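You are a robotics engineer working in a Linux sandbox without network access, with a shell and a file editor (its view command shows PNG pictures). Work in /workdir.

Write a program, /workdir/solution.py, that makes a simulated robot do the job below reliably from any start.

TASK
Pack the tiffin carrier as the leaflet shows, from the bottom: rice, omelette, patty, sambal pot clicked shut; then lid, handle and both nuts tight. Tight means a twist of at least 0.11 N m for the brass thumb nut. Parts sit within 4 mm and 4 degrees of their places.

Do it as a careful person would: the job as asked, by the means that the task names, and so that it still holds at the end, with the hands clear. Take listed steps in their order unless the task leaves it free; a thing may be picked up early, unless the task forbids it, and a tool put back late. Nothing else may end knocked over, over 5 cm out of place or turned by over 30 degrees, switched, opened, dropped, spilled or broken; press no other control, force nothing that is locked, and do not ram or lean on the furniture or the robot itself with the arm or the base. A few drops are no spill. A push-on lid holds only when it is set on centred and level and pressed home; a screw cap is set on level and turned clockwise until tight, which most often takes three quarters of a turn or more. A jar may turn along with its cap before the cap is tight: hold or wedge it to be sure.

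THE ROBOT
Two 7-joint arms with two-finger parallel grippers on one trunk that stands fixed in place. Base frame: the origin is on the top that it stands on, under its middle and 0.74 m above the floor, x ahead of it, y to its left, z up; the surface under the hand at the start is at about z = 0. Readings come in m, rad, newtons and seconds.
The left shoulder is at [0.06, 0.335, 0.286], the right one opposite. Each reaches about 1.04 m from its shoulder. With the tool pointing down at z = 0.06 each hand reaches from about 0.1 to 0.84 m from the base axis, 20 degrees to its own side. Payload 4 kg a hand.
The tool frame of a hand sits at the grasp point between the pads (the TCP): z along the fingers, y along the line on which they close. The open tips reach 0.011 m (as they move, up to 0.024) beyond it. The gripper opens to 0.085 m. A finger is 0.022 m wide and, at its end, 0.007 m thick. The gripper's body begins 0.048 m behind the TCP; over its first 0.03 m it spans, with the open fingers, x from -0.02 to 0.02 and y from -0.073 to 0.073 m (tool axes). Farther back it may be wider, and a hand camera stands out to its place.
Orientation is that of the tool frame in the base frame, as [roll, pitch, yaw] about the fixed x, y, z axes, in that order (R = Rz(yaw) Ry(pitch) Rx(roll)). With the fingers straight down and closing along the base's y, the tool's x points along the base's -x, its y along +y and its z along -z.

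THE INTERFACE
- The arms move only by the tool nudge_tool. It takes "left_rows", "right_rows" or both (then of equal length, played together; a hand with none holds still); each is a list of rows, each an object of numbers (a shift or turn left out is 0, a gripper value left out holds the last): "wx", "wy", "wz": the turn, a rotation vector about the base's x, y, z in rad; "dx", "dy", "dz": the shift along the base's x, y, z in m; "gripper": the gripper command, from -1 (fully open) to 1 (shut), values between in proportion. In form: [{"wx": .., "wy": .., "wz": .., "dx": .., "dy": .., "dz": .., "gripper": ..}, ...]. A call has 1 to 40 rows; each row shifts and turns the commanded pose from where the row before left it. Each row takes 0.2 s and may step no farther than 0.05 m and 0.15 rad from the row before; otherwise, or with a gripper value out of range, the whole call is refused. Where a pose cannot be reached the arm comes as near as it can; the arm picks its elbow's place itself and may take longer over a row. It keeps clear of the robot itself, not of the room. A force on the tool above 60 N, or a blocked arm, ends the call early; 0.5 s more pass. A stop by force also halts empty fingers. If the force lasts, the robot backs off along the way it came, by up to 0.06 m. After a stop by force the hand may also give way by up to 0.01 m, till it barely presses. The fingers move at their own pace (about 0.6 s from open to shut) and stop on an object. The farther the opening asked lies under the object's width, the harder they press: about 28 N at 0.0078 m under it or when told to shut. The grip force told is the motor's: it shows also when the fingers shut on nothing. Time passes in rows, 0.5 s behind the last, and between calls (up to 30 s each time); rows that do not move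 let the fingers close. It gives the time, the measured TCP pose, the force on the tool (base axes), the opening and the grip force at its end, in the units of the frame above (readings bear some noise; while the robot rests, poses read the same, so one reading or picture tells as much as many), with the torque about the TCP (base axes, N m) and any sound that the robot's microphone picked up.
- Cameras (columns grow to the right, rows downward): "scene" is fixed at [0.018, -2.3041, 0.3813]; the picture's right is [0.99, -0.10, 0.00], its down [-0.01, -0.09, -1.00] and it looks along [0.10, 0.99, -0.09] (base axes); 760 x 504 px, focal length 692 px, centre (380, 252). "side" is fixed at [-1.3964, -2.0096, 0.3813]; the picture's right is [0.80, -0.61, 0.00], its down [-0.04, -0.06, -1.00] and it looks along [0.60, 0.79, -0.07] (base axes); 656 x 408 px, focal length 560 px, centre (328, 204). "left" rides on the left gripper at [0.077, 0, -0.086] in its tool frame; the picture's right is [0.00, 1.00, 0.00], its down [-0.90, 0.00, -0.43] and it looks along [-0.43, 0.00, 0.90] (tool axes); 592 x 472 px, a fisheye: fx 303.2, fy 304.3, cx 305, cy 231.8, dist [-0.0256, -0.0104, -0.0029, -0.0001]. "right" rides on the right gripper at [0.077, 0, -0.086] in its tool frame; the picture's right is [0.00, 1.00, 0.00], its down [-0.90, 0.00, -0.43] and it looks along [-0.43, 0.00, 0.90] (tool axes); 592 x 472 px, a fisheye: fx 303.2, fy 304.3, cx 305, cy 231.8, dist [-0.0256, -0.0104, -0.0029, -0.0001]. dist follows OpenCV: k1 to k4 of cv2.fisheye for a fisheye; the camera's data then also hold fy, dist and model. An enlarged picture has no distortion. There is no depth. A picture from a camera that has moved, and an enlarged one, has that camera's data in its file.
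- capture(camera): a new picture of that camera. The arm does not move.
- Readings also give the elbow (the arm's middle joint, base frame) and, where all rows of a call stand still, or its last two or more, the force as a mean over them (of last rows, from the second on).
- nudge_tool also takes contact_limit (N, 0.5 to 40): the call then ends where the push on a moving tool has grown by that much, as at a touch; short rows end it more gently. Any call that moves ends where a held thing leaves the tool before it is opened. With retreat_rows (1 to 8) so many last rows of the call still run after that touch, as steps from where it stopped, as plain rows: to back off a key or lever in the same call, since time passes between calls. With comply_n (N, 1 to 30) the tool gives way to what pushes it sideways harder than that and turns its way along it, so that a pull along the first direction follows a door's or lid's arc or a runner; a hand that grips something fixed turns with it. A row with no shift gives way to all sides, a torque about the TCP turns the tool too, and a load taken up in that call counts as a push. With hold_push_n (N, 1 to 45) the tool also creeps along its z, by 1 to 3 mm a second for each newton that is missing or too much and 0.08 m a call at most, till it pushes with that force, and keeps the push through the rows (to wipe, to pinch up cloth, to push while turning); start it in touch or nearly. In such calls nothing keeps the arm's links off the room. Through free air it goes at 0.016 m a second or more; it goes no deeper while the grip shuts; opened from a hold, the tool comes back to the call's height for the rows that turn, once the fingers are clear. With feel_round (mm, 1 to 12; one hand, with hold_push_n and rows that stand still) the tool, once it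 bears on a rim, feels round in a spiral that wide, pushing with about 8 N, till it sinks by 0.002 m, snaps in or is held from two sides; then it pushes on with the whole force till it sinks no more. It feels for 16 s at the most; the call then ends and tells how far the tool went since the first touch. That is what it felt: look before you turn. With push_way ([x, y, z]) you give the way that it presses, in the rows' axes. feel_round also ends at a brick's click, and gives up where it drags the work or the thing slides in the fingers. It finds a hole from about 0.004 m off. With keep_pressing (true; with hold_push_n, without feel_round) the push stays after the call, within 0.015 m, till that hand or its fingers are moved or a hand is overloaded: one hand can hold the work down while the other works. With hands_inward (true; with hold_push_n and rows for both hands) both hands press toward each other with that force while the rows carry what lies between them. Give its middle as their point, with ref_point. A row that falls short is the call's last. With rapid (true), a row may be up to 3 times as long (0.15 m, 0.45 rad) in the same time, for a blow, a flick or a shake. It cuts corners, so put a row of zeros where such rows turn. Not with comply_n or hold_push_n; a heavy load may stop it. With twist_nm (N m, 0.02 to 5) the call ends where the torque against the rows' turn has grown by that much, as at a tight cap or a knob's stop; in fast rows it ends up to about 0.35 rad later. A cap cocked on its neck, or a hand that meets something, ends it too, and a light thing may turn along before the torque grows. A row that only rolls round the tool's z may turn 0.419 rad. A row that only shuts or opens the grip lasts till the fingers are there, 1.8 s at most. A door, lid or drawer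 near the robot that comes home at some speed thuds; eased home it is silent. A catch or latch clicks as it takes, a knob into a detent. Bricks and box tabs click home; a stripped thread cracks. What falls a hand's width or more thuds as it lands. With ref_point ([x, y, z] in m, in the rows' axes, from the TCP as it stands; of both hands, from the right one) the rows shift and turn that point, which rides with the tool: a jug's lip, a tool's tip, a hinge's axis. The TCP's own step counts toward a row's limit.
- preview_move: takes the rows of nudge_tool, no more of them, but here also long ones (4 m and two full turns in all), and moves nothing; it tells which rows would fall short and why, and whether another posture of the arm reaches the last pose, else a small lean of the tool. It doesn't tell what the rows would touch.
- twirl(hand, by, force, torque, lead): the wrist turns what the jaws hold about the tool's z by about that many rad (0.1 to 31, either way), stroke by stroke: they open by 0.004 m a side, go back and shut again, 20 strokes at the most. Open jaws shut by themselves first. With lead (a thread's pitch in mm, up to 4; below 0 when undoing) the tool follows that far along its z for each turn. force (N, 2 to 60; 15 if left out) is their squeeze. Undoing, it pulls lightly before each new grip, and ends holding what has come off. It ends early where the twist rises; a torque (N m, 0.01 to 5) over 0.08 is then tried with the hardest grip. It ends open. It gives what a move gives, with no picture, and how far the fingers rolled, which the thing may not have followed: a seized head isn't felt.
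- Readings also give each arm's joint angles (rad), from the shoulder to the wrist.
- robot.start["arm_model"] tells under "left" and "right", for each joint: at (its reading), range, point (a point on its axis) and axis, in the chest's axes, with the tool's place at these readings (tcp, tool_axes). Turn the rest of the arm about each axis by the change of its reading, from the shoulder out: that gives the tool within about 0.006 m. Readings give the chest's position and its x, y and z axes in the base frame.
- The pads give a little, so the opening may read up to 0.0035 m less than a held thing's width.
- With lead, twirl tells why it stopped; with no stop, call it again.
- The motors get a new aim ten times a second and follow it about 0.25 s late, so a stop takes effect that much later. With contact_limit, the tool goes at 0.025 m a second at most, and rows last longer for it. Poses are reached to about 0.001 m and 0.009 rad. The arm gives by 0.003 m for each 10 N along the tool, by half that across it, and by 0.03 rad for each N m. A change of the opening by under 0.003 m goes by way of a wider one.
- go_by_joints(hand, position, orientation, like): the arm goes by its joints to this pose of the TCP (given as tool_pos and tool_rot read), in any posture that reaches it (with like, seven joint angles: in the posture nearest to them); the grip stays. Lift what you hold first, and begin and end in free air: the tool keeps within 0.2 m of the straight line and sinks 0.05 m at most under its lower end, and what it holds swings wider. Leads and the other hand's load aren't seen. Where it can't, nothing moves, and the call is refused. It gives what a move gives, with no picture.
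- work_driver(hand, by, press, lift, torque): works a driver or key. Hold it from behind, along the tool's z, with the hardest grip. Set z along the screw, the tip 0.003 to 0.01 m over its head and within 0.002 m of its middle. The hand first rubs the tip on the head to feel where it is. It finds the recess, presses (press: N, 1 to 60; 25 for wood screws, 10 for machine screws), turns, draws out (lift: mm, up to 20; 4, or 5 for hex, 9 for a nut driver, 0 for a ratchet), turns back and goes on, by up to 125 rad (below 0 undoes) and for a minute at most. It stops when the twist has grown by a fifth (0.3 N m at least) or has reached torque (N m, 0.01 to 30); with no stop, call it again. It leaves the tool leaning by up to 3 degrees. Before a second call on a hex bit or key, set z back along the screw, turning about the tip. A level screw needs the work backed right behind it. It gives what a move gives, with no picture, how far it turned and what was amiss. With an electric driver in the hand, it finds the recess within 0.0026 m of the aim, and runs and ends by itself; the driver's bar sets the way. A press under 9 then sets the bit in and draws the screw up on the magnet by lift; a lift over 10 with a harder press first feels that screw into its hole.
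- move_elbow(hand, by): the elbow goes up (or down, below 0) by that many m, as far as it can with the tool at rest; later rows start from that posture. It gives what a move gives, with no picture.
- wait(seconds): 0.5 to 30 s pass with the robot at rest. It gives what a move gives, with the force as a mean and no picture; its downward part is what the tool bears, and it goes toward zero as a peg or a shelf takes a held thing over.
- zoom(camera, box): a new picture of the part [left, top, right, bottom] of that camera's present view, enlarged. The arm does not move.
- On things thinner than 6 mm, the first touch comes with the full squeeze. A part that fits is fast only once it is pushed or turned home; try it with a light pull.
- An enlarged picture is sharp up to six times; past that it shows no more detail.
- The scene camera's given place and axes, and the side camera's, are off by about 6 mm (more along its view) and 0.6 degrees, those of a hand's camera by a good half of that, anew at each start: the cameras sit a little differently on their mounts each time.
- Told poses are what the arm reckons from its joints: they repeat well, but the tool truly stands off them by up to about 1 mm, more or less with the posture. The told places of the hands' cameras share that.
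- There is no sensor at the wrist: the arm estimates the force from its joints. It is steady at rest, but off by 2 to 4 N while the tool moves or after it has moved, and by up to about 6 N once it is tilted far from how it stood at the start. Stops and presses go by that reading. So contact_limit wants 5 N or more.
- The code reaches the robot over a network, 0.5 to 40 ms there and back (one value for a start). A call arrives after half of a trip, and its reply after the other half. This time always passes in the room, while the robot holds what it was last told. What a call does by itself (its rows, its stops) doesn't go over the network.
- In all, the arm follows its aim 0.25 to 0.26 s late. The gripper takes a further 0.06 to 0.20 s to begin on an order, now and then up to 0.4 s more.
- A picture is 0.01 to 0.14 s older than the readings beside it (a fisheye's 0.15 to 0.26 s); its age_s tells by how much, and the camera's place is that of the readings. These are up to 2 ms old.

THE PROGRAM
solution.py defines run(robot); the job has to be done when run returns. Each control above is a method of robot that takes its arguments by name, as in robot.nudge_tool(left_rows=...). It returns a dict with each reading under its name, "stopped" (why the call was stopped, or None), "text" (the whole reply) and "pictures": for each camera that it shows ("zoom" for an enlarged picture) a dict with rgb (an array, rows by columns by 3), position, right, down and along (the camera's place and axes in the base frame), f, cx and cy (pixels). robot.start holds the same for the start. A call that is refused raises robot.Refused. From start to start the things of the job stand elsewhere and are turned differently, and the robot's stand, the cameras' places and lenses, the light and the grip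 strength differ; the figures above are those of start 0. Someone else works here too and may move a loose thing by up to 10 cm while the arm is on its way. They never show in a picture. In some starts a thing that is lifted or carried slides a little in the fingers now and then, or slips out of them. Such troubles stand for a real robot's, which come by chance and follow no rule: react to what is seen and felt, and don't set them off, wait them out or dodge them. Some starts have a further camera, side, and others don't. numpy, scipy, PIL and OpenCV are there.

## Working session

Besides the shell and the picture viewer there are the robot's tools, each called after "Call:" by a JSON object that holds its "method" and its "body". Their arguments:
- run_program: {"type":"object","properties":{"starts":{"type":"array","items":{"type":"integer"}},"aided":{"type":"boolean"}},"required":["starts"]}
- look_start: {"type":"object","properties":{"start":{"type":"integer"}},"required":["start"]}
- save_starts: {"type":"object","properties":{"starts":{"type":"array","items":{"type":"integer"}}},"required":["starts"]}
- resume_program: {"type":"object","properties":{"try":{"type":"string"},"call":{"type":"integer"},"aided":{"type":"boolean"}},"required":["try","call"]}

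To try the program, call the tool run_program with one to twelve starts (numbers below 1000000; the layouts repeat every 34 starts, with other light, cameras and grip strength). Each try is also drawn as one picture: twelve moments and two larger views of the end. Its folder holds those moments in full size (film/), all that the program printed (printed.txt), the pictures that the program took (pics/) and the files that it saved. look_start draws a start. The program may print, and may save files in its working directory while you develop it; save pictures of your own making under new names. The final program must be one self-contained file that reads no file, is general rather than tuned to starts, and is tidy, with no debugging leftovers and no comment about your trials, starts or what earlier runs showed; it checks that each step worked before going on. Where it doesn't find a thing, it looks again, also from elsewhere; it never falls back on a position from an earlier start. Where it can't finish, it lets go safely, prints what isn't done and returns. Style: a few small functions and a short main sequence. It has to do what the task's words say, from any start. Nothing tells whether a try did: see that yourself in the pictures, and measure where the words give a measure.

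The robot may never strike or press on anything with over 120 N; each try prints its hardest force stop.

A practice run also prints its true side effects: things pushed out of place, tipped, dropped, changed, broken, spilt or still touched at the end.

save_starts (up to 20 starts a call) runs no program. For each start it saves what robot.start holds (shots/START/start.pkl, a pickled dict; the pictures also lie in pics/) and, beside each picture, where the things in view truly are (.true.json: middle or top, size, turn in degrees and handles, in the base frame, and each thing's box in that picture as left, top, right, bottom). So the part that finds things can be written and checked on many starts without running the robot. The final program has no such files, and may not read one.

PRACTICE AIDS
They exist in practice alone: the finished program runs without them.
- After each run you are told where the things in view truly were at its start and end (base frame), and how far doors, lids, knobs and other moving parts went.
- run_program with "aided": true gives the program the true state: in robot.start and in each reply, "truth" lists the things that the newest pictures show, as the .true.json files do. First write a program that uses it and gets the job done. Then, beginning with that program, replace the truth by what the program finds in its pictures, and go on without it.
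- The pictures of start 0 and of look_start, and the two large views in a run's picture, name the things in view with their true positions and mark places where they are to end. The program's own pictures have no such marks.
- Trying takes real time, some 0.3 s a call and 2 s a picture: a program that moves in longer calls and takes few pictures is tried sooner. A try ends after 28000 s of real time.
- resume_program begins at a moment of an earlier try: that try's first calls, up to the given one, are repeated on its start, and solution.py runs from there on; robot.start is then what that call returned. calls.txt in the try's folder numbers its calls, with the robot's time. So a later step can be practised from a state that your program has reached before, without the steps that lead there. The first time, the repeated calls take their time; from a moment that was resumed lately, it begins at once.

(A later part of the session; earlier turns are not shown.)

```bash
cd /workdir; cat src/60_scene.py src/70_plan.py
```

```text
# ---------------------------------------------------------------- the worktop seen from above

CELL, CHART_LEVEL = 0.0025, 0.02
GRID = np.stack(np.meshgrid(np.arange(-0.1, 0.8, CELL), np.arange(-1.0, 1.0, CELL), 0.0, indexing="ij"), -1)[:, :, 0]
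BOARD_TOP, BOARD_HALF, WORKTOP_HALF = 0.008, np.array([0.16, 0.45]), np.array([0.385, 0.635])
POSTS = [rings(*[(55, z) for z in range(0, 361, 30)]) + (x, y, 0) for x, y in ((0.06, 0.335), (0.06, -0.335), (0, 0))]
LEAFLET = np.linspace((-0.0965, 0, 0), (0.056, 0, 0.265), 25)[:, None] + lattice((0, 210, 0), 15)


def from_above(view, height):
    """The view redrawn on a level plane: log colours, and where they are seen."""
    points = GRID + UP * height
    return view.colours(points), view.shows(points)


def board_outline(eye):
    x, y = BOARD_HALF / MM
    return np.vstack([edge for side in (1, -1) for edge in (
        line((side * x, -y, 8), (side * x, y, 8), 60), line((-x, side * y, 8), (x, side * y, 8), 30))])


def leaflet_outline(eye):
    sides = [line((-96.5, y, 2), (55, y, 264), 20) for y in (-210, 210)]
    return np.vstack([line((-96.5, -210, 2), (-96.5, 210, 2), 40), *sides])


def find_board(views):
    """The beige board is warmer in colour than the worktop round it."""
    def band(margin):
        offsets = np.abs(np.mgrid[-70:71, -186:187].transpose(1, 2, 0)) * CELL
        return np.all(offsets < BOARD_HALF + margin, axis=-1).astype(np.float32)

    response = 0
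    for view in views:
        colours, seen = from_above(view, BOARD_TOP)
        warmth = colours[..., 0] - colours[..., 2]
        warmth = np.clip(warmth, *np.percentile(warmth[seen], (20, 70)))
        warmth = np.where(seen, (warmth - warmth[seen].mean()) / warmth[seen].std(), 0).astype(np.float32)
        response += cv2.filter2D(warmth, -1, 2 * band(0) - band(0.014) - band(-0.014), borderType=cv2.BORDER_CONSTANT)
    middle = pose(GRID[peak(response)])
    return best(fit(views, board_outline, middle @ turn(z=angle), (15, 15, 0, 0, 0, 3), (12, 8, 5, 4, 3))
                for angle in (-0.04, 0, 0.04))[0]


def find_leaflet(views, board):
    guesses = [board @ shift(0.29) @ turn(z=angle) for angle in (-0.04, 0, 0.04)]
    return search(views, leaflet_outline, guesses, lattice((20, 120, 0), 5), (10, 10, 0, 0, 0, 3), (6, 5, 4, 3), 4)[0]


def chart(views, board, screens):
    """The views joined into one map of lightness and two tints, scaled by the worktop's and the board's colours."""
    local = np.abs(apply(inverse(board), GRID)[..., :2])
    on_board, on_worktop = np.all(local < BOARD_HALF, axis=-1), np.all(local < WORKTOP_HALF - 0.01, axis=-1)
    total = weights = 0
    for view in views:
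        colours, seen = from_above(view, CHART_LEVEL)
        seen = (seen & on_worktop).astype(np.uint8)
        for points in screens:
            stretch = (view.eye[2] - CHART_LEVEL) / np.maximum(view.eye[2] - points[:, 2:], 0.03)
            cells = (view.eye + (points - view.eye) * stretch - GRID[0, 0])[:, 1::-1] / CELL
            cv2.fillConvexPoly(seen, cv2.convexHull(cells.astype(np.int32)), 0)
        if min(seen[on_board].sum(), seen[~on_board].sum()) < 300:
            continue
        colours -= np.median(colours[(seen > 0) & ~on_board], axis=0)
        beige = np.median(colours[(seen > 0) & on_board], axis=0)
        steepness = view.eye[2] / np.linalg.norm(GRID - view.eye, axis=-1)
        weight = np.minimum(cv2.distanceTransform(seen, cv2.DIST_L2, 3) / 10, 1) ** 2 * steepness ** 20
        total += weight[..., None] * (colours - beige[1]) / max(beige[0] - beige[2], 0.1)
        weights += weight
    if np.isscalar(weights):
        return np.full(GRID.shape, np.nan)
    return total / np.where(weights > 0, weights, np.nan)[..., None] @ np.array([[0, 1, 0], [1, -1, 1], [0, 0, -1]])


def blobs(colours, kind):
    """For each cell of a chart, how much it is like the middle of such a part, and the part's heading."""
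    likeness = np.nan_to_num(kind.likeness(colours)).astype(np.float32)
    x, y = np.mgrid[-40:41, -40:41] * CELL / MM
    headings, sectors = (np.arange(12) * np.pi / 12, 2) if kind.length else ([0.0], 6)
    responses = []
    for angle in headings:
        along, across = x * np.cos(angle) + y * np.sin(angle), y * np.cos(angle) - x * np.sin(angle)
        outside = np.hypot(along - np.clip(along, -kind.length, kind.length), across) - kind.radius
        sector = np.arctan2(across, along) % (2 * np.pi) // (2 * np.pi / sectors)
        steps = []
        for index in range(sectors):
            inner, outer = ((sector == index) & (abs(outside - middle) < 5) for middle in (-7, 8))
            steps.append(cv2.filter2D(likeness, -1, inner / inner.sum() - outer / outer.sum()))
        responses.append(np.mean(steps, axis=0) / 2 + np.min(steps, axis=0) / 2)
    return np.max(responses, axis=0), np.take(headings, np.argmax(responses, axis=0))


class Scene:
    """What is known of the worktop and of the things on it."""

    def __init__(self, board):
        self.board, self.leaflet = board, None
        self.frame, self.loose, self.stack = None, [], []
        self.mishaps, self.misses = [], []      # tool poses where a step failed; parts that were not where they seemed

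    @property
    def to_pack(self):
        return [kind for kind, _, _ in ORDER[len(self.stack):]]

    @property
    def seat(self):
        """Where the next part belongs; a filling goes in the middle of what it rests on."""
        kind, x, z = ORDER[len(self.stack)]
        middle = self.stack[-1].place[:2, 3] if kind in FILLINGS else (x * MM, 0)
        return self.frame.place @ shift(*middle, z * MM)

    def landings(self):
        """The ways in which the next part may have come to lie on the carrier."""
        kind, seat = self.to_pack[0], self.seat
        if kind is NUT:
            return down_the_thread(seat)
        return [seat, *hung_up(seat)] if kind is TIN else either_way_up(kind, [seat])

    def is_on_carrier(self, part):
        return gap(part.place, self.frame.place) < 0.075

    def tin_round(self, part):
        """The loose tin that a part has fallen into, or None."""
        tins = (tin for tin in self.loose if tin.kind is TIN and gap(tin.place, part.place) < 0.04)
        return next(tins, None) if part.kind in SMALL else None

    def is_hemmed_in(self, part):
        return self.is_on_carrier(part) or self.tin_round(part) is not None

    def add_to_stack(self, part):
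        self.loose.remove(part)
        place = at_height(upright(part.place), self.seat[2, 3])
        self.stack.append(Part(part.kind, inverse(self.frame.place) @ place))
        self.mishaps, self.misses = [], []

    def take_from_stack(self):
        top = self.stack.pop()
        self.loose.append(Part(top.kind, self.frame.place @ top.place))
        return self.loose[-1]

    def ground(self, points, margin=0.0):
        local = np.abs(apply(inverse(self.board), points)[..., :2])
        return BOARD_TOP * np.all(local < BOARD_HALF + margin, axis=-1)

    def berth(self, side):
        """Where the hand of this side waits while the other one works."""
        spot = apply(self.board, (0, side * 0.485, 0.38))
        return spot if side > 0 else np.minimum(spot, (1, -0.62, 1))

    def fixtures(self):
        return [apply(self.leaflet, LEAFLET.reshape(-1, 3)), *POSTS]

    def carrier(self):
        return np.vstack([self.frame.cloud] + [apply(self.frame.place, part.cloud) for part in self.stack])

    def lying(self, kind, middle, yaw, tilt=0.0, toward=UP):
        """The pose of a part that rests on the ground, tilted toward a level direction."""
        axis = tilt * np.cross(UP, toward)
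        place = pose(middle) @ turn(*axis) @ turn(z=yaw) @ shift(z=-kind.height * MM / 2)
        points = apply(place, kind.cloud)
        return shift(z=np.max(self.ground(points, -MM) - points[:, 2])) @ place

    def resting(self, kind, middle, yaw, doubt=0.0):
        """The ways in which a part may rest here: flat, or tipped over the board's edge."""
        local = apply(inverse(self.board), middle)[:2]
        beyond = np.abs(local) - BOARD_HALF
        outward = np.sign(local) * (np.maximum(beyond, 0) if beyond.max() > 0 else beyond == beyond.max())
        outward = self.board[:3, :2] @ unit(outward)
        overhang = np.linalg.norm(np.maximum(beyond, 0)) + min(beyond.max(), 0)
        foot = kind.cloud[kind.cloud[:, 2] == 0]
        extent = np.max(foot @ turn(z=yaw)[:3, :3].T @ outward)
        places = []
        for over in sorted({overhang - doubt, overhang, overhang + doubt}, key=lambda value: abs(value - overhang)):
            tilt = np.arctan2(BOARD_TOP, over + extent) if 0 < over < extent else 0.0
            places.append(self.lying(kind, middle + (over - overhang) * outward, yaw, tilt, outward))
        return places

    def postures(self, part):
        """The ways in which a part may lie near the place where it was seen."""
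        kind, places, is_loose = part.kind, [], not self.is_hemmed_in(part)
        if tin := self.tin_round(part):
            places.append(tin.place @ shift(*apply(inverse(tin.place), part.middle)[:2], TIN_FLOOR * MM))
        for place in self.resting(kind, part.middle, heading(part.place), 0.003) * is_loose + [part.place]:
            if all(abs(lean(place) - lean(other)) > 0.02 for other in places):
                places.append(place)
        if kind in SMALL and is_loose:
            places += [self.lying(kind, part.middle, 0, tilt, turn(z=angle)[:3, 0])
                       for tilt in (0.4, 0.85, np.pi / 2) for angle in np.arange(18) * np.pi / 9]
        return [place @ turn(z=angle) for place in either_way_up(kind, places) for angle in np.arange(-2, 3) * 0.035
                if angle == 0 or not kind.is_round]

    def rod_tips(self):
        """The rod that the next seat lies on, or else both."""
        offset = ORDER[len(self.stack)][1]
        return apply(self.frame.place, [(x * MM, 0, ROD_TOP * MM) for x in ([offset] if offset else [ROD_X, -ROD_X])])

    def follow(self, expected, seen):
        """Moves the frame so that one or two of its points come to where they were seen."""
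        before, after = ((tips[-1] - tips[0])[:2] @ (1, 1j) for tips in (expected, seen))
        angle = np.angle(after / before) if len(seen) > 1 else 0.0
        self.frame.place = (shift(*np.mean(seen, axis=0)[:2]) @ turn(z=angle)
                            @ shift(*-np.mean(expected, axis=0)[:2]) @ self.frame.place)

    def recognise(self, kind, views, middle, yaw):
        """Fits a part's outline to wide views near a spot."""
        yaws = [yaw] if kind.is_round else yaw + (np.arange(-2, 3) if kind.length else np.arange(36)) * np.pi / 36
        guesses = [self.resting(kind, middle, angle)[0] for angle in yaws]
        views = sorted(views, key=lambda view: np.linalg.norm(view.eye - middle))[:2]
        span = 8 + kind.radius / 5
        return search(views, kind.outline, guesses, lattice((span, span, 0), 2.5),
                      (6, 6, 1, 1, 1, 0 if kind.is_round else 4), (3, 2.5, 2.5), tries=3)

    def find_carrier(self, views):
        """Finds the packed frame again, by its rods and the uppermost wide part."""
        top = [part for part in self.stack if part.kind in (TIN, LID, HANDLE)][-1]
        level = top.place[2, 3] / MM

        def outline(eye):
            rods = [flanks(eye, 2.7, min(level + top.kind.height, ROD_TOP - 20), ROD_TOP, 16, x) for x in (ROD_X, -ROD_X)]
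            return np.vstack([top.kind.outline(eye - UP * level) + (0, 0, level, 0, 0, 0, 0), *rods])

        views = sorted(views, key=lambda view: gap(view.camera, self.frame.place))[:2]
        if fit(views, outline, self.frame.place, (2, 2, 0, 0, 0, 1), (3, 2.5, 2))[1] > 0.4:
            return self.frame.place
        place, score = search(views, outline, [self.frame.place @ turn(z=0.07 * step) for step in range(-8, 9)],
                              lattice((110, 110, 0), 3), (6, 6, 0, 0, 0, 4), (3, 2.5, 2), tries=10)
        return place if score > 0.4 else self.frame.place

    def candidates(self, kinds, responses):
        """Pairs of a kind and a cell of the chart where it may be; the next parts may also lie in a tin."""
        free, in_tins, cells = np.ones(GRID.shape[:2], bool), np.zeros(GRID.shape[:2], bool), []
        for kind in kinds + [kind for kind in kinds if kind.likeness is white]:
            response, headings = responses[kind]
            cell = peak(response * free)
            if response[cell] > 0.2:
                cells.append(cell)
                local = apply(inverse(pose(GRID[cell]) @ turn(z=headings[cell])), GRID) / MM
                distance = np.hypot(np.maximum(abs(local[..., 0]) - kind.length, 0), local[..., 1])
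                free &= distance > kind.radius + 11
                in_tins |= (distance < 38) & (kind.likeness is GREEN)
        pairs = [(kind, cell) for kind in responses for cell in cells]
        pairs += [(kind, peak(responses[kind][0] * in_tins)) for kind in self.to_pack[:2] if kind in SMALL]
        return [(kind, cell) for kind, cell in pairs if responses[kind][0][cell] > 0.2]

    def find(self, kinds, views):
        """The parts of these kinds (the bigger ones first) that the views show."""
        colours = chart(views, self.board, self.fixtures() + ([self.carrier()] if self.stack else []))
        responses = {kind: blobs(colours, kind) for kind in set(kinds)}
        for miss in self.misses:
            if miss.kind in responses:
                responses[miss.kind][0][np.linalg.norm((GRID - miss.middle)[..., :2], axis=-1) < 0.02] -= 0.15
        fits = {(kind, cell): self.recognise(kind, views, GRID[cell], responses[kind][1][cell])
                for kind, cell in self.candidates(kinds, responses)}
        cells = sorted({cell for _, cell in fits})
        merits = np.array([[min(responses[kind][0][cell], 0.6) + fits[kind, cell][1] if (kind, cell) in fits else 0
                            for cell in cells] for kind in kinds])
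        return [Part(kinds[row], fits[kinds[row], cells[column]][0])
                for row, column in zip(*linear_sum_assignment(merits, maximize=True)) if merits[row, column] > 0.5]


# ---------------------------------------------------------------- choosing grips and ways

TRAVEL_HEIGHT, SIGHT_GAP = 0.33, 0.025
WIDE_GAP, NARROW_GAP = 0.016, 0.009     # by how much the fingers open wider than a part
BACK = shift(z=-0.05)                   # from a grip to where the fingers are clear
CORNERS = np.indices((2, 2, 2)).reshape(3, -1).T


def hold_on(kind, pitch=0.0, along=0.0, side=0, angle=0.0):
    """A tool pose in a part's frame, leaning about the line on which the fingers close."""
    tips = kind.tips * MM + 0.004 * abs(np.sin(pitch))
    return (turn(z=angle) @ shift(along, side * 0.053, tips) @ turn(y=pitch)
            @ shift(-0.007 * np.sign(pitch), 0, tip_reach(kind.span * MM)) @ FINGERS_DOWN)


def plain_holds(kind):
    """Holds that suit the carrier. A tin is pinched by its wall, a little away from the ear on the camera's side."""
    return [hold_on(kind, side=side, angle=-0.21 * side) for side in ((1, -1) if kind is TIN else (0,))]


def odd_holds(kind, place):
    """Holds for a part in an awkward place, each with the hold that stands in for it when setting the part down."""
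    if kind in SMALL and lean(place) > 1.0:
        deep = shift(z=tip_reach(kind.span * MM) - 0.004) @ FINGERS_DOWN
        return [(shift(z=0.01) @ turn(y=sign * pitch) @ deep,
                 shift(z=0.0118) @ turn(y=sign * np.pi / 4) @ shift(z=tip_reach(kind.span * MM)) @ FINGERS_DOWN)
                for pitch in (0.8, 1.0, 1.2) for sign in (1, -1)]
    pitches = (0, 0.2, -0.2, 0.4, -0.4, 0.6, -0.6, 0.78, -0.78)
    if kind is TIN:
        holds = [hold_on(kind, pitch, 0, side, angle)
                 for pitch in pitches[:5] for side in (1, -1) for angle in (1.1, 0.55, 0, -0.55, -1.1)]
    elif kind is HANDLE:
        holds = [hold_on(kind, pitch, along) for pitch in pitches for along in (0, 0.04, -0.04, 0.062, -0.062)]
    else:
        holds = [hold_on(kind, pitch) for pitch in pitches]
        holds += [hold_on(kind, along=along) for along in (0.005, -0.005, 0.01, -0.01) if kind in FILLINGS]
    return [(kind.flip @ hold if is_upside_down(place) else hold, hold) for hold in holds]


def is_for_handover(hold):
    """Whether the fingers come straight from a part's underside."""
    return hold[2, 2] > 0.99


def spins(kind):
    return [turn(z=angle) for angle in np.arange(0, 360, 10 if kind.is_round else 180) * np.pi / 180]


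def aligned(kind, place, hold, tool):
    """The grip on a part that is turned most nearly as this tool pose."""
    angle = heading(inverse(place) @ tool @ inverse(hold))
    return place @ turn(z=angle if kind.is_round else np.pi * np.round(angle / np.pi)) @ hold


def load_box(kind, hold):
    points = apply(inverse(hold), kind.cloud)
    return np.array([[points.min(axis=0), points.max(axis=0)]])


class Planner:
    """Judges tool poses for one part among the things that stand round it."""

    def __init__(self, scene, part=None):
        self.scene, self.part = scene, part

    @cached_property
    def points(self):
        others = [other.cloud for other in self.scene.loose if other is not self.part]
        return np.vstack([*self.scene.fixtures(), self.scene.carrier(), *others])

    @property
    def opening(self):
        return NARROW_GAP if self.scene.is_hemmed_in(self.part) else WIDE_GAP

    def room(self, tool, boxes):
        """The free space round boxes that ride with the tool."""
        corners = apply(tool, boxes[:, CORNERS, np.arange(3)].reshape(-1, 3))
        to_walls = WORKTOP_HALF - apply(inverse(self.scene.board), corners)[:, :2]
        to_ground = corners[:, 2] - self.scene.ground(corners, 2 * MM)
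        return min(clearance(tool, boxes, self.points), to_walls.min() - 0.005, 6 * to_ground.min())

    def can_reach(self, arm, tool):
        """Whether the arm gets to a pose, well clear of its own post and of the other arm at its berth."""
        if arm.posture(tool) is None:
            return False
        berth = pose(self.scene.berth(-arm.side)) @ FINGERS_DOWN
        own, other = skeleton(arm.shoulder, tool), np.vstack(skeleton(arm.shoulder * (1, -1, 1), berth))
        return (gap(tool, berth) > 0.24 and cdist(np.vstack(own), other).min() > 0.135
                and clearance(tool, hand_boxes(OPEN), np.vstack([own[0], other])) > 0.08)

    def aloft(self, arm, tool):
        """A pose over this one from which the arm can swing: within reach and away from the walls."""
        lifted = at_height(tool, max(TRAVEL_HEIGHT, tool[2, 3]))
        for spot in (lifted, plumb(lifted)):
            wrist = arm.wrist(spot)
            spare = np.sqrt((LONGEST - 0.015) ** 2 - wrist[2] ** 2) / np.linalg.norm(wrist[:2]) - 1
            spot = shift(*wrist[:2] * min(spare, 0)) @ spot
            excess = np.maximum(apply(inverse(self.scene.board), spot[:3, 3])[:2] + 0.15 - WORKTOP_HALF, 0)
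            spot = pose(-self.scene.board[:3, :2] @ excess) @ spot
            if arm.posture(spot) is not None:
                break
        return spot

    def way_up(self, arm, tool):
        """From a working pose straight up as far as the arm goes, then to where it can swing."""
        steps = (at_height(tool, height) for height in np.arange(TRAVEL_HEIGHT, tool[2, 3], -0.015))
        return next((step for step in steps if arm.posture(step) is not None), tool), self.aloft(arm, tool)

    def way_round(self, arm, goal):
        """The poses that keep the arm drawn in and ahead of the trunk through a wide swing, and then the goal."""
        if (joints := arm.posture(goal)) is None:
            return [goal]
        start, end = (arm.bearing(arm.tool), arm.reading("joint angles")[6]), (arm.bearing(goal), joints[6])
        foot = pose((*arm.shoulder[:2], goal[2, 3]))
        return [self.aloft(arm, foot @ turn(z=np.clip(bearing, -0.8, 0.8)) @ shift(0.42)
                           @ turn(z=np.pi - arm.side * roll) @ FINGERS_DOWN)
                for bearing, roll in np.linspace(start, end, int(abs(end[0] - start[0]) / 0.7) + 2)[1:-1]] + [goal]

    def merit(self, arm, tool, hold, opening, lowest=0.15):
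        """Free space on the way to a pose, less a little for drawbacks; minus infinity if the pose won't do."""
        if lean(tool) > 0.95 or tool[2, 2] > 0 or not self.can_reach(arm, tool):
            return -np.inf
        kind, hand = self.part.kind, hand_boxes(self.part.kind.span * MM + opening)
        room = self.room(tool, hand)
        raised, aloft = self.way_up(arm, tool @ BACK)
        if room < 0.002 or raised[2, 3] < lowest or not (self.can_reach(arm, raised) and self.can_reach(arm, aloft)):
            return -np.inf
        room = min(room, self.room(tool @ BACK, hand))
        for spot in (raised, (raised + aloft) / 2):
            room = min(room, self.room(spot, hand), clearance(spot, load_box(kind, hold), self.points))
        failures = sum(gap(tool, bad) < 0.1 and np.linalg.norm(difference(tool, bad)[3:]) < 0.35
                       for bad in self.scene.mishaps)
        drawbacks = 0.002 * abs(arm.posture(tool)[6]) + 0.01 * lean(tool) + 0.006 * failures
        return min(room, 0.015) - drawbacks if room > 0.002 else -np.inf

    def options(self, arm, place, hold, opening, lowest=0.15):
        """The usable tool poses for a part at a place, the best first."""
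        tools = [place @ spin @ hold for spin in spins(self.part.kind)]
        found = [(tool, self.merit(arm, tool, hold, opening, lowest)) for tool in tools]
        return sorted((option for option in found if option[1] > -np.inf), key=lambda option: -option[1])

    def vantage(self, arm, tool, boxes, targets):
        """The tool pose shifted so that its camera sees all these points, from as nearly overhead as can be."""
        overhead = np.mean(targets, axis=0) - (tool @ arm.mount)[:3, 3]
        for offset in sorted(lattice((140, 140, 0), 10), key=np.linalg.norm):
            spot = shift(*(overhead + offset)[:2]) @ tool
            sight = View(arm.lens, spot @ arm.mount, spot, np.delete(boxes, (10, 11), axis=0))
            if sight.shows(targets).all() and self.can_reach(arm, spot) and self.room(spot, boxes) > 0.012:
                return spot
        return None

    def seating(self, arm, hold):
        """The best tool pose for the part's seat, the poses from which to sight the carrier first, and its merit."""
        kind, tips = self.part.kind, self.scene.rod_tips()
        height = tips[0][2] + SIGHT_GAP + hold[2, 3]
        boxes = np.vstack([hand_boxes(kind.span * MM), load_box(kind, hold)])
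        for tool, merit in self.options(arm, self.scene.seat, hold, NARROW_GAP, height)[:5]:
            over = at_height(tool, height)
            sights = [over] if kind in FILLINGS else [self.vantage(arm, over, boxes, tip + lattice((14, 14, 0), 14))
                                                      for tip in tips]
            if all(sight is not None for sight in sights):
                return tool, sights, merit
        return None

    def picks(self, arm, hold):
        return [(tool, merit - 0.05 * max(np.linalg.norm(arm.wrist(tool)) - 0.5, 0))
                for tool, merit in self.options(arm, self.part.place, hold, self.opening)[:1]]

    def free_spot(self, arm, hold, next_arm):
        """A tool pose that sets the part down on a clear flat spot, handy for the next arm."""
        kind = self.part.kind
        size, foot = np.linalg.norm(kind.cloud[:, :2], axis=1).max(), (kind.radius + kind.length) * MM
        spots = apply(self.scene.board, lattice((260, 520, 0), 20))
        spots = spots[self.scene.ground(spots, foot + 0.02) == self.scene.ground(spots, -foot)]
        to_edges = np.min(WORKTOP_HALF - abs(apply(inverse(self.scene.board), spots)[:, :2]), axis=1)
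        clear = np.minimum(KDTree(self.points[:, :2]).query(spots[:, :2])[0], to_edges - 0.05) - size
        strain = sum(np.abs(np.linalg.norm(spots[:, :2] - each.shoulder[:2], axis=1) - 0.42) for each in (arm, next_arm))
        distance = np.linalg.norm(spots - self.part.middle, axis=1)
        for index in np.argsort(0.15 * strain + 0.08 * distance - np.minimum(clear, 0.07))[:40]:
            for yaw in np.arange(1 if kind.is_round else 4) * np.pi / 4 if clear[index] > 0.01 else ():
                place = self.scene.lying(kind, spots[index], yaw)
                found = self.options(arm, place, hold, WIDE_GAP)
                if found and any(self.options(next_arm, place, plain, WIDE_GAP) for plain in plain_holds(kind)):
                    return found[0][0]
        return None

    def plan(self, arms):
        """An arm, a hold and the tool's pose at the part; and a spot to set it down, if one hold won't do it all."""
        kind = self.part.kind
        placers = [(arm, hold, found[2]) for arm in arms for hold in plain_holds(kind) if (found := self.seating(arm, hold))]
        direct = [((arm, hold, tool, None), min(merit, seating + 0.008))
                  for arm, hold, seating in placers for tool, merit in self.picks(arm, hold)]
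        if direct:
            return best(direct)[0]
        relayed = [((arm, hold, tool, stand_in), merit) for hold, stand_in in odd_holds(kind, self.part.place)
                   for arm in arms for tool, merit in self.picks(arm, hold)]
        for (arm, hold, tool, stand_in), _ in sorted(relayed, key=lambda option: -option[1]):
            setter = arms[arm is arms[0]] if is_for_handover(hold) else arm
            for placer, _, _ in sorted(placers, key=lambda option: option[0] is not setter):
                if (spot := self.free_spot(setter, stand_in, placer)) is not None:
                    return arm, hold, tool, spot
        raise OutOfReach(f"there is no way to take hold of the {kind.name}")
```

```bash
cd /workdir; cat src/75_handle.py src/80_job.py
```

```text
# ---------------------------------------------------------------- looking closely, gripping, fastening

OVERSHOOT, SEAT_TOLERANCE = 0.006, 0.005
TIGHT = 0.16


def close_view(arm, part, margin):
    view = arm.look(part.middle, part.size + margin)
    return view.smoothed(part.middle, 0.0025) if part.kind.is_soft else view


def reaches(kind):
    return (2, 1.5, 1, 1) if kind.is_soft else (2, 1.5, 1, 0.7, 0.5)


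def is_red(view, point):
    red, _, blue = np.median(view.colours(point + lattice((6, 6, 0), 2)), axis=0)
    return red - blue > 0.55


def locate(arm, kind, guesses, span=9, screens=()):
    """The pose of a resting part within so many mm of the guesses; one that is not upright needs better proof."""
    view = close_view(arm, Part(kind, guesses[0]), span * MM)
    view = replace(view, screens=[*view.screens, *screens])

    def attempt(low, high, give):
        group = [guess for guess in guesses if low < guess[2, 2] <= high]
        slack = (3, 3, 2, 8, 8, 0) if give else (3, 3, 0.7, 1.5, 1.5, 0 if kind.is_round else 4)
        return search([view], kind.outline, group, lattice((span, span, 0), 1), slack, reaches(kind)) if group else (None, 0)

    found, overturned, tipped = attempt(0.93, 2, kind is NUT), attempt(-2, -0.93, kind is NUT), attempt(-0.93, 0.93, True)
    if overturned[1] > min(found[1] + 0.05, 0.65):
        found = overturned
    place, score = tipped if tipped[1] > found[1] + 0.12 else found
    if score < kind.proof or (kind is POT_LID and is_red(view, Part(kind, place).middle)):
        raise Missing(f"the {kind.name} is not where it was")
    return place


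def locate_rod(arm, sight, tip):
    arm.move(sight)
    for span in (8, 20):
        place, score = search([arm.look(tip, (span + 12) * MM)], tip_outline, [pose(tip)],
                              lattice((span, span, 0), 0.3), (2, 2, 0.5, 0, 0, 0), (0.5, 0.4, 0.3, 0.2), tries=4)
        if score > 0.4:
            return place[:3, 3]
    raise Missing("the carrier is not where it was")


def check_grip(arm, kind):
    if not arm.is_holding or abs(arm.width - kind.span * MM) > (0.006 if kind.is_soft else 0.0025):
        raise Missing(f"the fingers have no proper hold on the {kind.name}")


def hold_seen(arm, kind, hold):
    """How the part really sits between the fingers."""
    place = arm.tool @ inverse(hold)
    view = close_view(arm, Part(kind, place), 0.008)
    check_grip(arm, kind)
    guesses = [arm.tool @ turn(y=pitch) @ inverse(hold) @ turn(z=yaw)
               for pitch in ((0,) if kind.is_soft else (0, 0.05, -0.05, 0.1, -0.1))
               for yaw in ((0,) if kind.is_round else (0, 0.04, -0.04))]
    slack = (2, 0.5, 2, 0, 0, 0) if kind.is_soft else (2, 0.5, 2, 1, 2, 0 if kind.is_round else 2)
    near = fit([view], kind.outline, place, slack, (3, *reaches(kind)))
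    far = search([view], kind.outline, guesses, lattice((6, 0, 8), 1) @ arm.tool[:3, :3].T, slack, reaches(kind))
    place, score = far if far[1] > near[1] + 0.03 else near
    if score < 0.3:
        raise Trouble(f"the {kind.name} does not show between the fingers")
    return inverse(place) @ arm.tool


def move_in(arm, grip):
    """Brings the open fingers round a part, along their own direction."""
    arm.settle(grip @ BACK)
    arm.move(grip, 0.005, contact_limit=9)
    arm.settle(grip)


def squeeze(arm, kind):
    """Grips a hard part fully, and food just firmly enough to carry it."""
    for width in kind.span * MM - np.arange(0.0018, 0.008, 0.0005) if kind.is_soft else ():
        arm.set_grip(width + 0.0052)
        arm.set_grip(width)
        if arm.reading("grip_force") > 3.0:
            break
    if not kind.is_soft:
        arm.set_grip(0.0)
    check_grip(arm, kind)


def lower(arm, kind, goal):
    """Brings the held part down to its rest, food without pressing it."""
    if kind.is_soft:
        arm.move(shift(z=0.0015) @ goal, 0.005)
    else:
        arm.feel(shift(z=-OVERSHOOT) @ goal)
    if kind in FILLINGS:
        arm.settle(at_height(goal, arm.tool[2, 3]))


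def line_up(arm, kind, hold, tool, place, height):
    """Brings the held part exactly over a place, its foot at this height; returns the hold and the goal."""
    arm.move(at_height(tool, height + hold[2, 3]), 0.008, contact_limit=9)
    hold = hold_seen(arm, kind, hold)
    tool = aligned(kind, place, hold, tool)
    if lean(tool) > 0.3:
        raise Trouble(f"the {kind.name} has turned in the fingers")
    arm.settle(at_height(tool, height + hold[2, 3]))
    return hold, tool


def thread(arm, kind, hold):
    """Lets the rods into the holes, and sees that they have not pushed the part askew."""
    arm.feel(shift(z=-0.011) @ arm.tool)
    change = difference(inverse(hold_seen(arm, kind, hold)), inverse(hold))
    if np.linalg.norm(change[3:5]) > 0.06:
        raise Trouble(f"the {kind.name} has caught on a rod")


def click_shut(arm):
    """Presses the pot lid home, feeling for the rim if it does not click at once."""
    arm.nudge(np.zeros(6), 6, hold_push_n=20, may_stop=True)
    if "snap" not in arm.sounds:
        arm.nudge(np.zeros(6), 6, hold_push_n=25, feel_round=3, may_stop=True)
    if "snap" not in arm.sounds:
        raise Trouble("the pot lid did not click")


def screw_down(arm):
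    """Turns the nut between the fingers, a stroke at a time, until it takes the full twist."""
    stop = None
    for _ in range(20):
        arm.roll_to(-1.5)
        arm.settle(plumb(arm.tool))
        if stop := arm.act("twirl", may_stop=True, hand=arm.hand, by=2.8, force=20, torque=TIGHT, lead=1.0):
            break
    if "torque asked for" not in str(stop):
        raise Trouble(f"the nut did not tighten: {stop or 'it turns freely'}")


# ---------------------------------------------------------------- the job

PLAINEST_FIRST = [TIN, LID, HANDLE, OMELETTE, PATTY, POT, NUT, FRAME, RICE, POT_LID]
MEETING = shift(0.42, 0, 0.4) @ turn(y=-0.3)
ATTEMPTS = 8


@dataclass
class Load:
    """A part in a hand: the tool's pose in the part's frame, and where the tool took it up."""
    arm: Arm
    part: Part
    hold: np.ndarray
    origin: np.ndarray


class Job:
    def __init__(self, robot):
        self.arms = [Arm(robot, hand) for hand in HANDS]
        self.scene = Scene(find_board([arm.view(arm.lens) for arm in self.arms]))
        self.load = None
        self.lookout = None     # the arm, part and pose of a trip to the carrier that is not yet finished

    # ---- moving about

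    def other(self, arm):
        return self.arms[arm is self.arms[0]]

    def station(self, arm, point):
        """A pose high over the worktop, with the camera on the inner side."""
        return Planner(self.scene).aloft(arm, pose(point) @ turn(z=arm.side * np.pi / 2) @ FINGERS_DOWN)

    def travel(self, arm, goal):
        """Rises into free air and swings to a pose there."""
        planner = Planner(self.scene)
        for tool in planner.way_up(arm, arm.tool):
            arm.move(tool)
        for tool in planner.way_round(arm, goal):
            arm.swing(tool)

    def park(self, arm):
        spot = self.station(arm, self.scene.berth(arm.side))
        if gap(arm.tool, spot) > 0.02 or arm.tool[2, 3] < TRAVEL_HEIGHT:
            self.travel(arm, spot)

    def park_both(self):
        for arm in self.arms:
            self.park(arm)

    def go_to(self, arm, tool, width=None):
        """Clears the other arm away, swings over a pose and comes down to it."""
        self.park(self.other(arm))
        if np.any(abs(difference(tool, arm.tool)) > 20 * GRAIN):
            raised, aloft = Planner(self.scene).way_up(arm, tool)
            self.travel(arm, aloft)
            arm.move(raised, 0.012)
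        arm.move(tool, 0.012, width=width)
        if width is not None and abs(arm.width - width) > 0.002:
            arm.set_grip(width)

    # ---- finding the things

    def calibrate(self):
        for arm in self.arms:
            arm.calibrate()

    def overview(self, x, y):
        views, (left, right) = [], self.arms
        for arm, reach in ((right, 0.44), (left, 0.14), (left, 0.36), (right, 0.16)):
            self.travel(arm, self.station(arm, apply(self.scene.board, (x, arm.side * (reach + y), 0.41))))
            views.append(arm.look())
        return views

    def survey(self):
        """Looks over the whole worktop, and again from elsewhere while anything is missing."""
        scene, views = self.scene, []
        kinds = sorted(scene.to_pack + [FRAME] * (not scene.stack), key=PLAINEST_FIRST.index)
        for x, y in ((0.02, 0), (-0.06, 0.06)):
            views += self.overview(x, y)
            scene.board = fit(views, board_outline, scene.board, (10, 10, 0, 0, 0, 2), (6, 4, 3, 2))[0]
            scene.leaflet = find_leaflet(views, scene.board)
            if scene.stack:
                scene.frame.place = scene.find_carrier(views)
            parts = scene.find(kinds, views)
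            if len(parts) == len(kinds) and not scene.misses:
                break
        scene.loose = [part for part in parts if part.kind is not FRAME]
        scene.frame = next((part for part in parts if part.kind is FRAME), scene.frame)
        if scene.frame is None:
            raise Trouble("the frame is not to be seen")

    def next_part(self):
        scene, kind = self.scene, self.scene.to_pack[0]
        parts = [part for part in scene.loose if part.kind is kind]
        if not parts:
            raise Trouble(f"the {kind.name} is not to be seen")
        occupied = [scene.tin_round(part) for part in scene.loose]
        return min(parts, key=lambda part: (not scene.is_on_carrier(part), part in occupied,
                                            apply(inverse(scene.board), part.middle)[1] < 0, part.middle[0]))

    def sight_carrier(self, sights):
        """Measures where the carrier stands: by what a filling is to rest on, or else by the tips of the rods."""
        scene, load = self.scene, self.load
        if load.part.kind in FILLINGS:
            base, place = scene.stack[-1].kind, scene.frame.place @ scene.stack[-1].place
            load.arm.move(sights[0])
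            found = locate(load.arm, base, [place], screens=load_box(load.part.kind, load.hold))
            scene.follow([place[:3, 3]], [found[:3, 3]])
        else:
            tips = scene.rod_tips()
            scene.follow(tips, [locate_rod(load.arm, sight, tip) for sight, tip in zip(sights, tips)])

    # ---- carrying the things

    def grasp(self, arm, part, hold, tool):
        """Finds a part again from close by and grips it; False if it takes a new plan."""
        planner = Planner(self.scene, part)
        self.go_to(arm, tool @ BACK, part.kind.span * MM + planner.opening)
        part.place = locate(arm, part.kind, self.scene.postures(part))
        grip = aligned(part.kind, part.place, hold, tool)
        if np.any(abs(difference(grip, tool)) > 25 * GRAIN) or planner.merit(arm, grip, hold, planner.opening) == -np.inf:
            return False
        move_in(arm, grip)
        squeeze(arm, part.kind)
        return True

    def lift(self, arm, part, hold):
        self.load = Load(arm, part, hold, arm.tool)
        for tool in (shift(z=0.012) @ arm.tool, arm.tool @ BACK):
            arm.move(tool, 0.01)
        check_grip(arm, part.kind)

    def release(self):
        load, self.load = self.load, None
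        load.part.place = load.arm.tool @ inverse(load.hold)
        load.arm.set_grip(load.part.kind.span * MM + NARROW_GAP)
        load.arm.move(load.arm.tool @ BACK, 0.015)

    def set_down(self, spot):
        arm, part = self.load.arm, self.load.part
        self.go_to(arm, shift(z=0.05) @ spot @ BACK)
        if not any(arm.feel(tool, 0.008) for tool in (spot @ BACK, shift(z=0.012) @ spot)):
            lower(arm, part.kind, spot)
        self.release()
        part.place = self.scene.resting(part.kind, part.middle, heading(part.place))[0]

    def hand_over(self, spot):
        """Turns the held part over: the other hand takes it from the far side, with its fingers crosswise."""
        load, kind = self.load, self.load.part.kind
        giver, taker, hold = load.arm, self.other(load.arm), hold_on(kind)
        self.travel(giver, MEETING @ turn(x=giver.side * np.pi / 2))
        place = giver.tool @ inverse(hold_seen(giver, kind, load.hold))
        grip = aligned(kind, place, hold, MEETING @ turn(x=taker.side * np.pi / 2) @ turn(z=-taker.side * np.pi / 2))
        self.travel(taker, grip @ BACK @ BACK @ BACK)
        taker.set_grip(kind.span * MM + WIDE_GAP)
        taker.move(grip @ BACK)
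        move_in(taker, grip)
        squeeze(taker, kind)
        self.load = Load(taker, load.part, hold, spot)
        giver.set_grip(kind.span * MM + WIDE_GAP)
        for arm in (giver, taker):
            arm.move(arm.tool @ BACK @ BACK, 0.015)
        self.load.hold = hold_seen(taker, kind, hold)

    def fetch(self, part):
        """Takes a part in a hold that suits its seat, by way of a free spot if need be."""
        for _ in range(ATTEMPTS):
            try:
                arm, hold, tool, spot = Planner(self.scene, part).plan(self.arms)
                if not self.grasp(arm, part, hold, tool):
                    continue
            except Missing:
                self.scene.misses.append(replace(part))
                raise
            self.lift(arm, part, hold)
            if spot is None:
                return
            if is_for_handover(hold):
                self.hand_over(spot)
            self.set_down(spot)
        raise Trouble(f"the {part.kind.name} could not be taken up")

    def unpack(self, filling):
        """Moves the uppermost tin to the worktop, for the sake of a filling that lies out of reach in it."""
        tin, self.lookout = self.scene.take_from_stack(), None
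        self.fetch(tin)
        inside = inverse(self.load.origin) @ filling.place
        spot = Planner(self.scene, tin).free_spot(self.load.arm, self.load.hold, self.load.arm)
        if spot is None:
            raise Trouble("there is no free spot for the tin")
        self.set_down(spot)
        filling.place = spot @ inside

    def carry_over(self):
        """Brings the held part over the carrier and sights it; returns the tool's rough pose at the seat."""
        load, planner = self.load, Planner(self.scene, self.load.part)
        seating = planner.seating(load.arm, load.hold)
        if seating is None:
            raise Trouble(f"the {load.arm.hand} arm has no way to the carrier")
        tool, sights, _ = seating
        self.lookout = load.arm, load.part, at_height(tool, sights[0][2, 3])
        self.go_to(load.arm, planner.way_up(load.arm, sights[0])[0])
        load.hold = hold_seen(load.arm, load.part.kind, load.hold)
        self.sight_carrier(sights)
        return tool

    def mount(self, tool):
        """Lowers the held part onto its seat, lets go and looks where it sits."""
        load, seat, rod_top = self.load, self.scene.seat, self.scene.rod_tips()[0][2]
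        arm, kind = load.arm, load.part.kind
        first_touch = seat[2, 3] + 0.008 if kind.holes is None else rod_top - kind.holes * MM
        for height in (rod_top + SIGHT_GAP, first_touch + 0.004):
            load.hold, tool = line_up(arm, kind, load.hold, tool, seat, height)
        if kind in (TIN, HANDLE):
            thread(arm, kind, load.hold)
        lower(arm, kind, tool)
        if kind is POT_LID:
            click_shut(arm)
        elif abs(arm.tool[2, 3] - tool[2, 3]) > SEAT_TOLERANCE:
            raise Trouble(f"the {kind.name} does not come to its seat")
        self.release()
        load.part.place = locate(arm, kind, [at_height(load.part.place, seat[2, 3])])

    def tighten(self, nut):
        """Screws a nut down and sees that it has come to the handle."""
        arm, hold = self.lookout[0], hold_on(NUT)
        grip = aligned(NUT, upright(nut.place), hold, arm.tool)
        self.go_to(arm, grip @ BACK, NUT.span * MM + NARROW_GAP)
        move_in(arm, grip)
        screw_down(arm)
        start = at_height(plumb(arm.tool) @ inverse(hold), self.scene.seat[2, 3])
        arm.move(arm.tool @ BACK, 0.015)
        nut.place = locate(arm, NUT, down_the_thread(start))
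        if nut.place[2, 3] > start[2, 3] - 0.003:
            raise Trouble("the nut has seized above the handle")

    def is_seated(self, part):
        if part.kind is POT_LID:
            return self.scene.is_on_carrier(part) and any("snap" in arm.sounds for arm in self.arms)
        tolerance = 0.0025 if part.kind.holes is None else 0.004
        return gap(part.place, self.scene.seat) < tolerance and not is_upside_down(part.place)

    def pack_next(self):
        """Sets the next part on its seat, anew if it has fallen there, and tightens it if it is a nut."""
        part = self.next_part()
        for _ in range(ATTEMPTS):
            if self.is_seated(part) and not part.has_fallen:
                if part.kind is NUT:
                    self.tighten(part)
                self.scene.add_to_stack(part)
                self.lookout = None
                return
            part.has_fallen = False
            try:
                self.fetch(part)
            except OutOfReach:
                if self.lookout and part.kind in FILLINGS[:-1] and self.scene.is_on_carrier(part):
                    return self.unpack(part)
                raise
            self.mount(self.carry_over())
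        raise Trouble(f"the {part.kind.name} does not stay on its seat")

    # ---- when something goes wrong

    def let_go(self):
        """Frees fingers that grip anything but the load, and sets a load that is still held back on the worktop."""
        for arm in self.arms:
            arm.act("wait", seconds=0.5)
            is_carrier = self.load is not None and self.load.arm is arm
            if arm.is_holding != is_carrier:
                arm.set_grip(arm.width + NARROW_GAP)
                if is_carrier:
                    self.load.part.has_fallen, self.load = True, None
        if self.load:
            self.set_down(self.load.origin)

    def find_on_carrier(self):
        """Looks whether the part that was on its way there is on the carrier now."""
        (arm, part, tool), scene = self.lookout, self.scene
        self.go_to(arm, tool, OPEN)
        try:
            place = locate(arm, part.kind, scene.landings(), 24 if part.kind in FILLINGS else 5)
        except Missing:
            return False
        if part.kind in FILLINGS and gap(place, scene.seat) > (TIN_INSIDE - part.kind.radius) * MM:
            return False
        part.place = place
        scene.loose = [other for other in scene.loose if other is not part] + [part]
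        return True

    def recover(self):
        """Looks for the part on the carrier, unless such a look has just misled; else looks at everything anew."""
        self.let_go()
        misses = self.scene.misses
        was_misled = misses and self.scene.is_on_carrier(misses[-1]) and misses.pop()
        if was_misled or not (self.lookout and self.find_on_carrier()):
            self.park_both()
            self.survey()

    def insist(self, step):
        """Does a step; after any trouble it looks at everything anew and tries again."""
        for attempt in range(ATTEMPTS):
            try:
                if attempt:
                    self.recover()
                return step()
            except Trouble as trouble:
                print(f"Trouble: {trouble}")
                self.scene.mishaps += [arm.tool for arm in self.arms]
        raise Trouble("too many attempts")

    def withdraw(self):
        for step in (self.let_go, self.park_both):
            try:
                step()
            except Trouble as trouble:
                print(f"The hands may not be clear: {trouble}")


def run(robot):
    job = Job(robot)
    try:
        job.insist(job.calibrate)
        job.insist(job.survey)
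        for _ in range(2 * len(ORDER)):
            if job.scene.to_pack:
                job.insist(job.pack_next)
    except Trouble as trouble:
        print(f"Giving up: {trouble}")
    job.withdraw()
    rest = ", ".join(kind.name for kind in job.scene.to_pack)
    print(f"Not done: {rest}" if rest else "The carrier is packed and both nuts are tight.")
```

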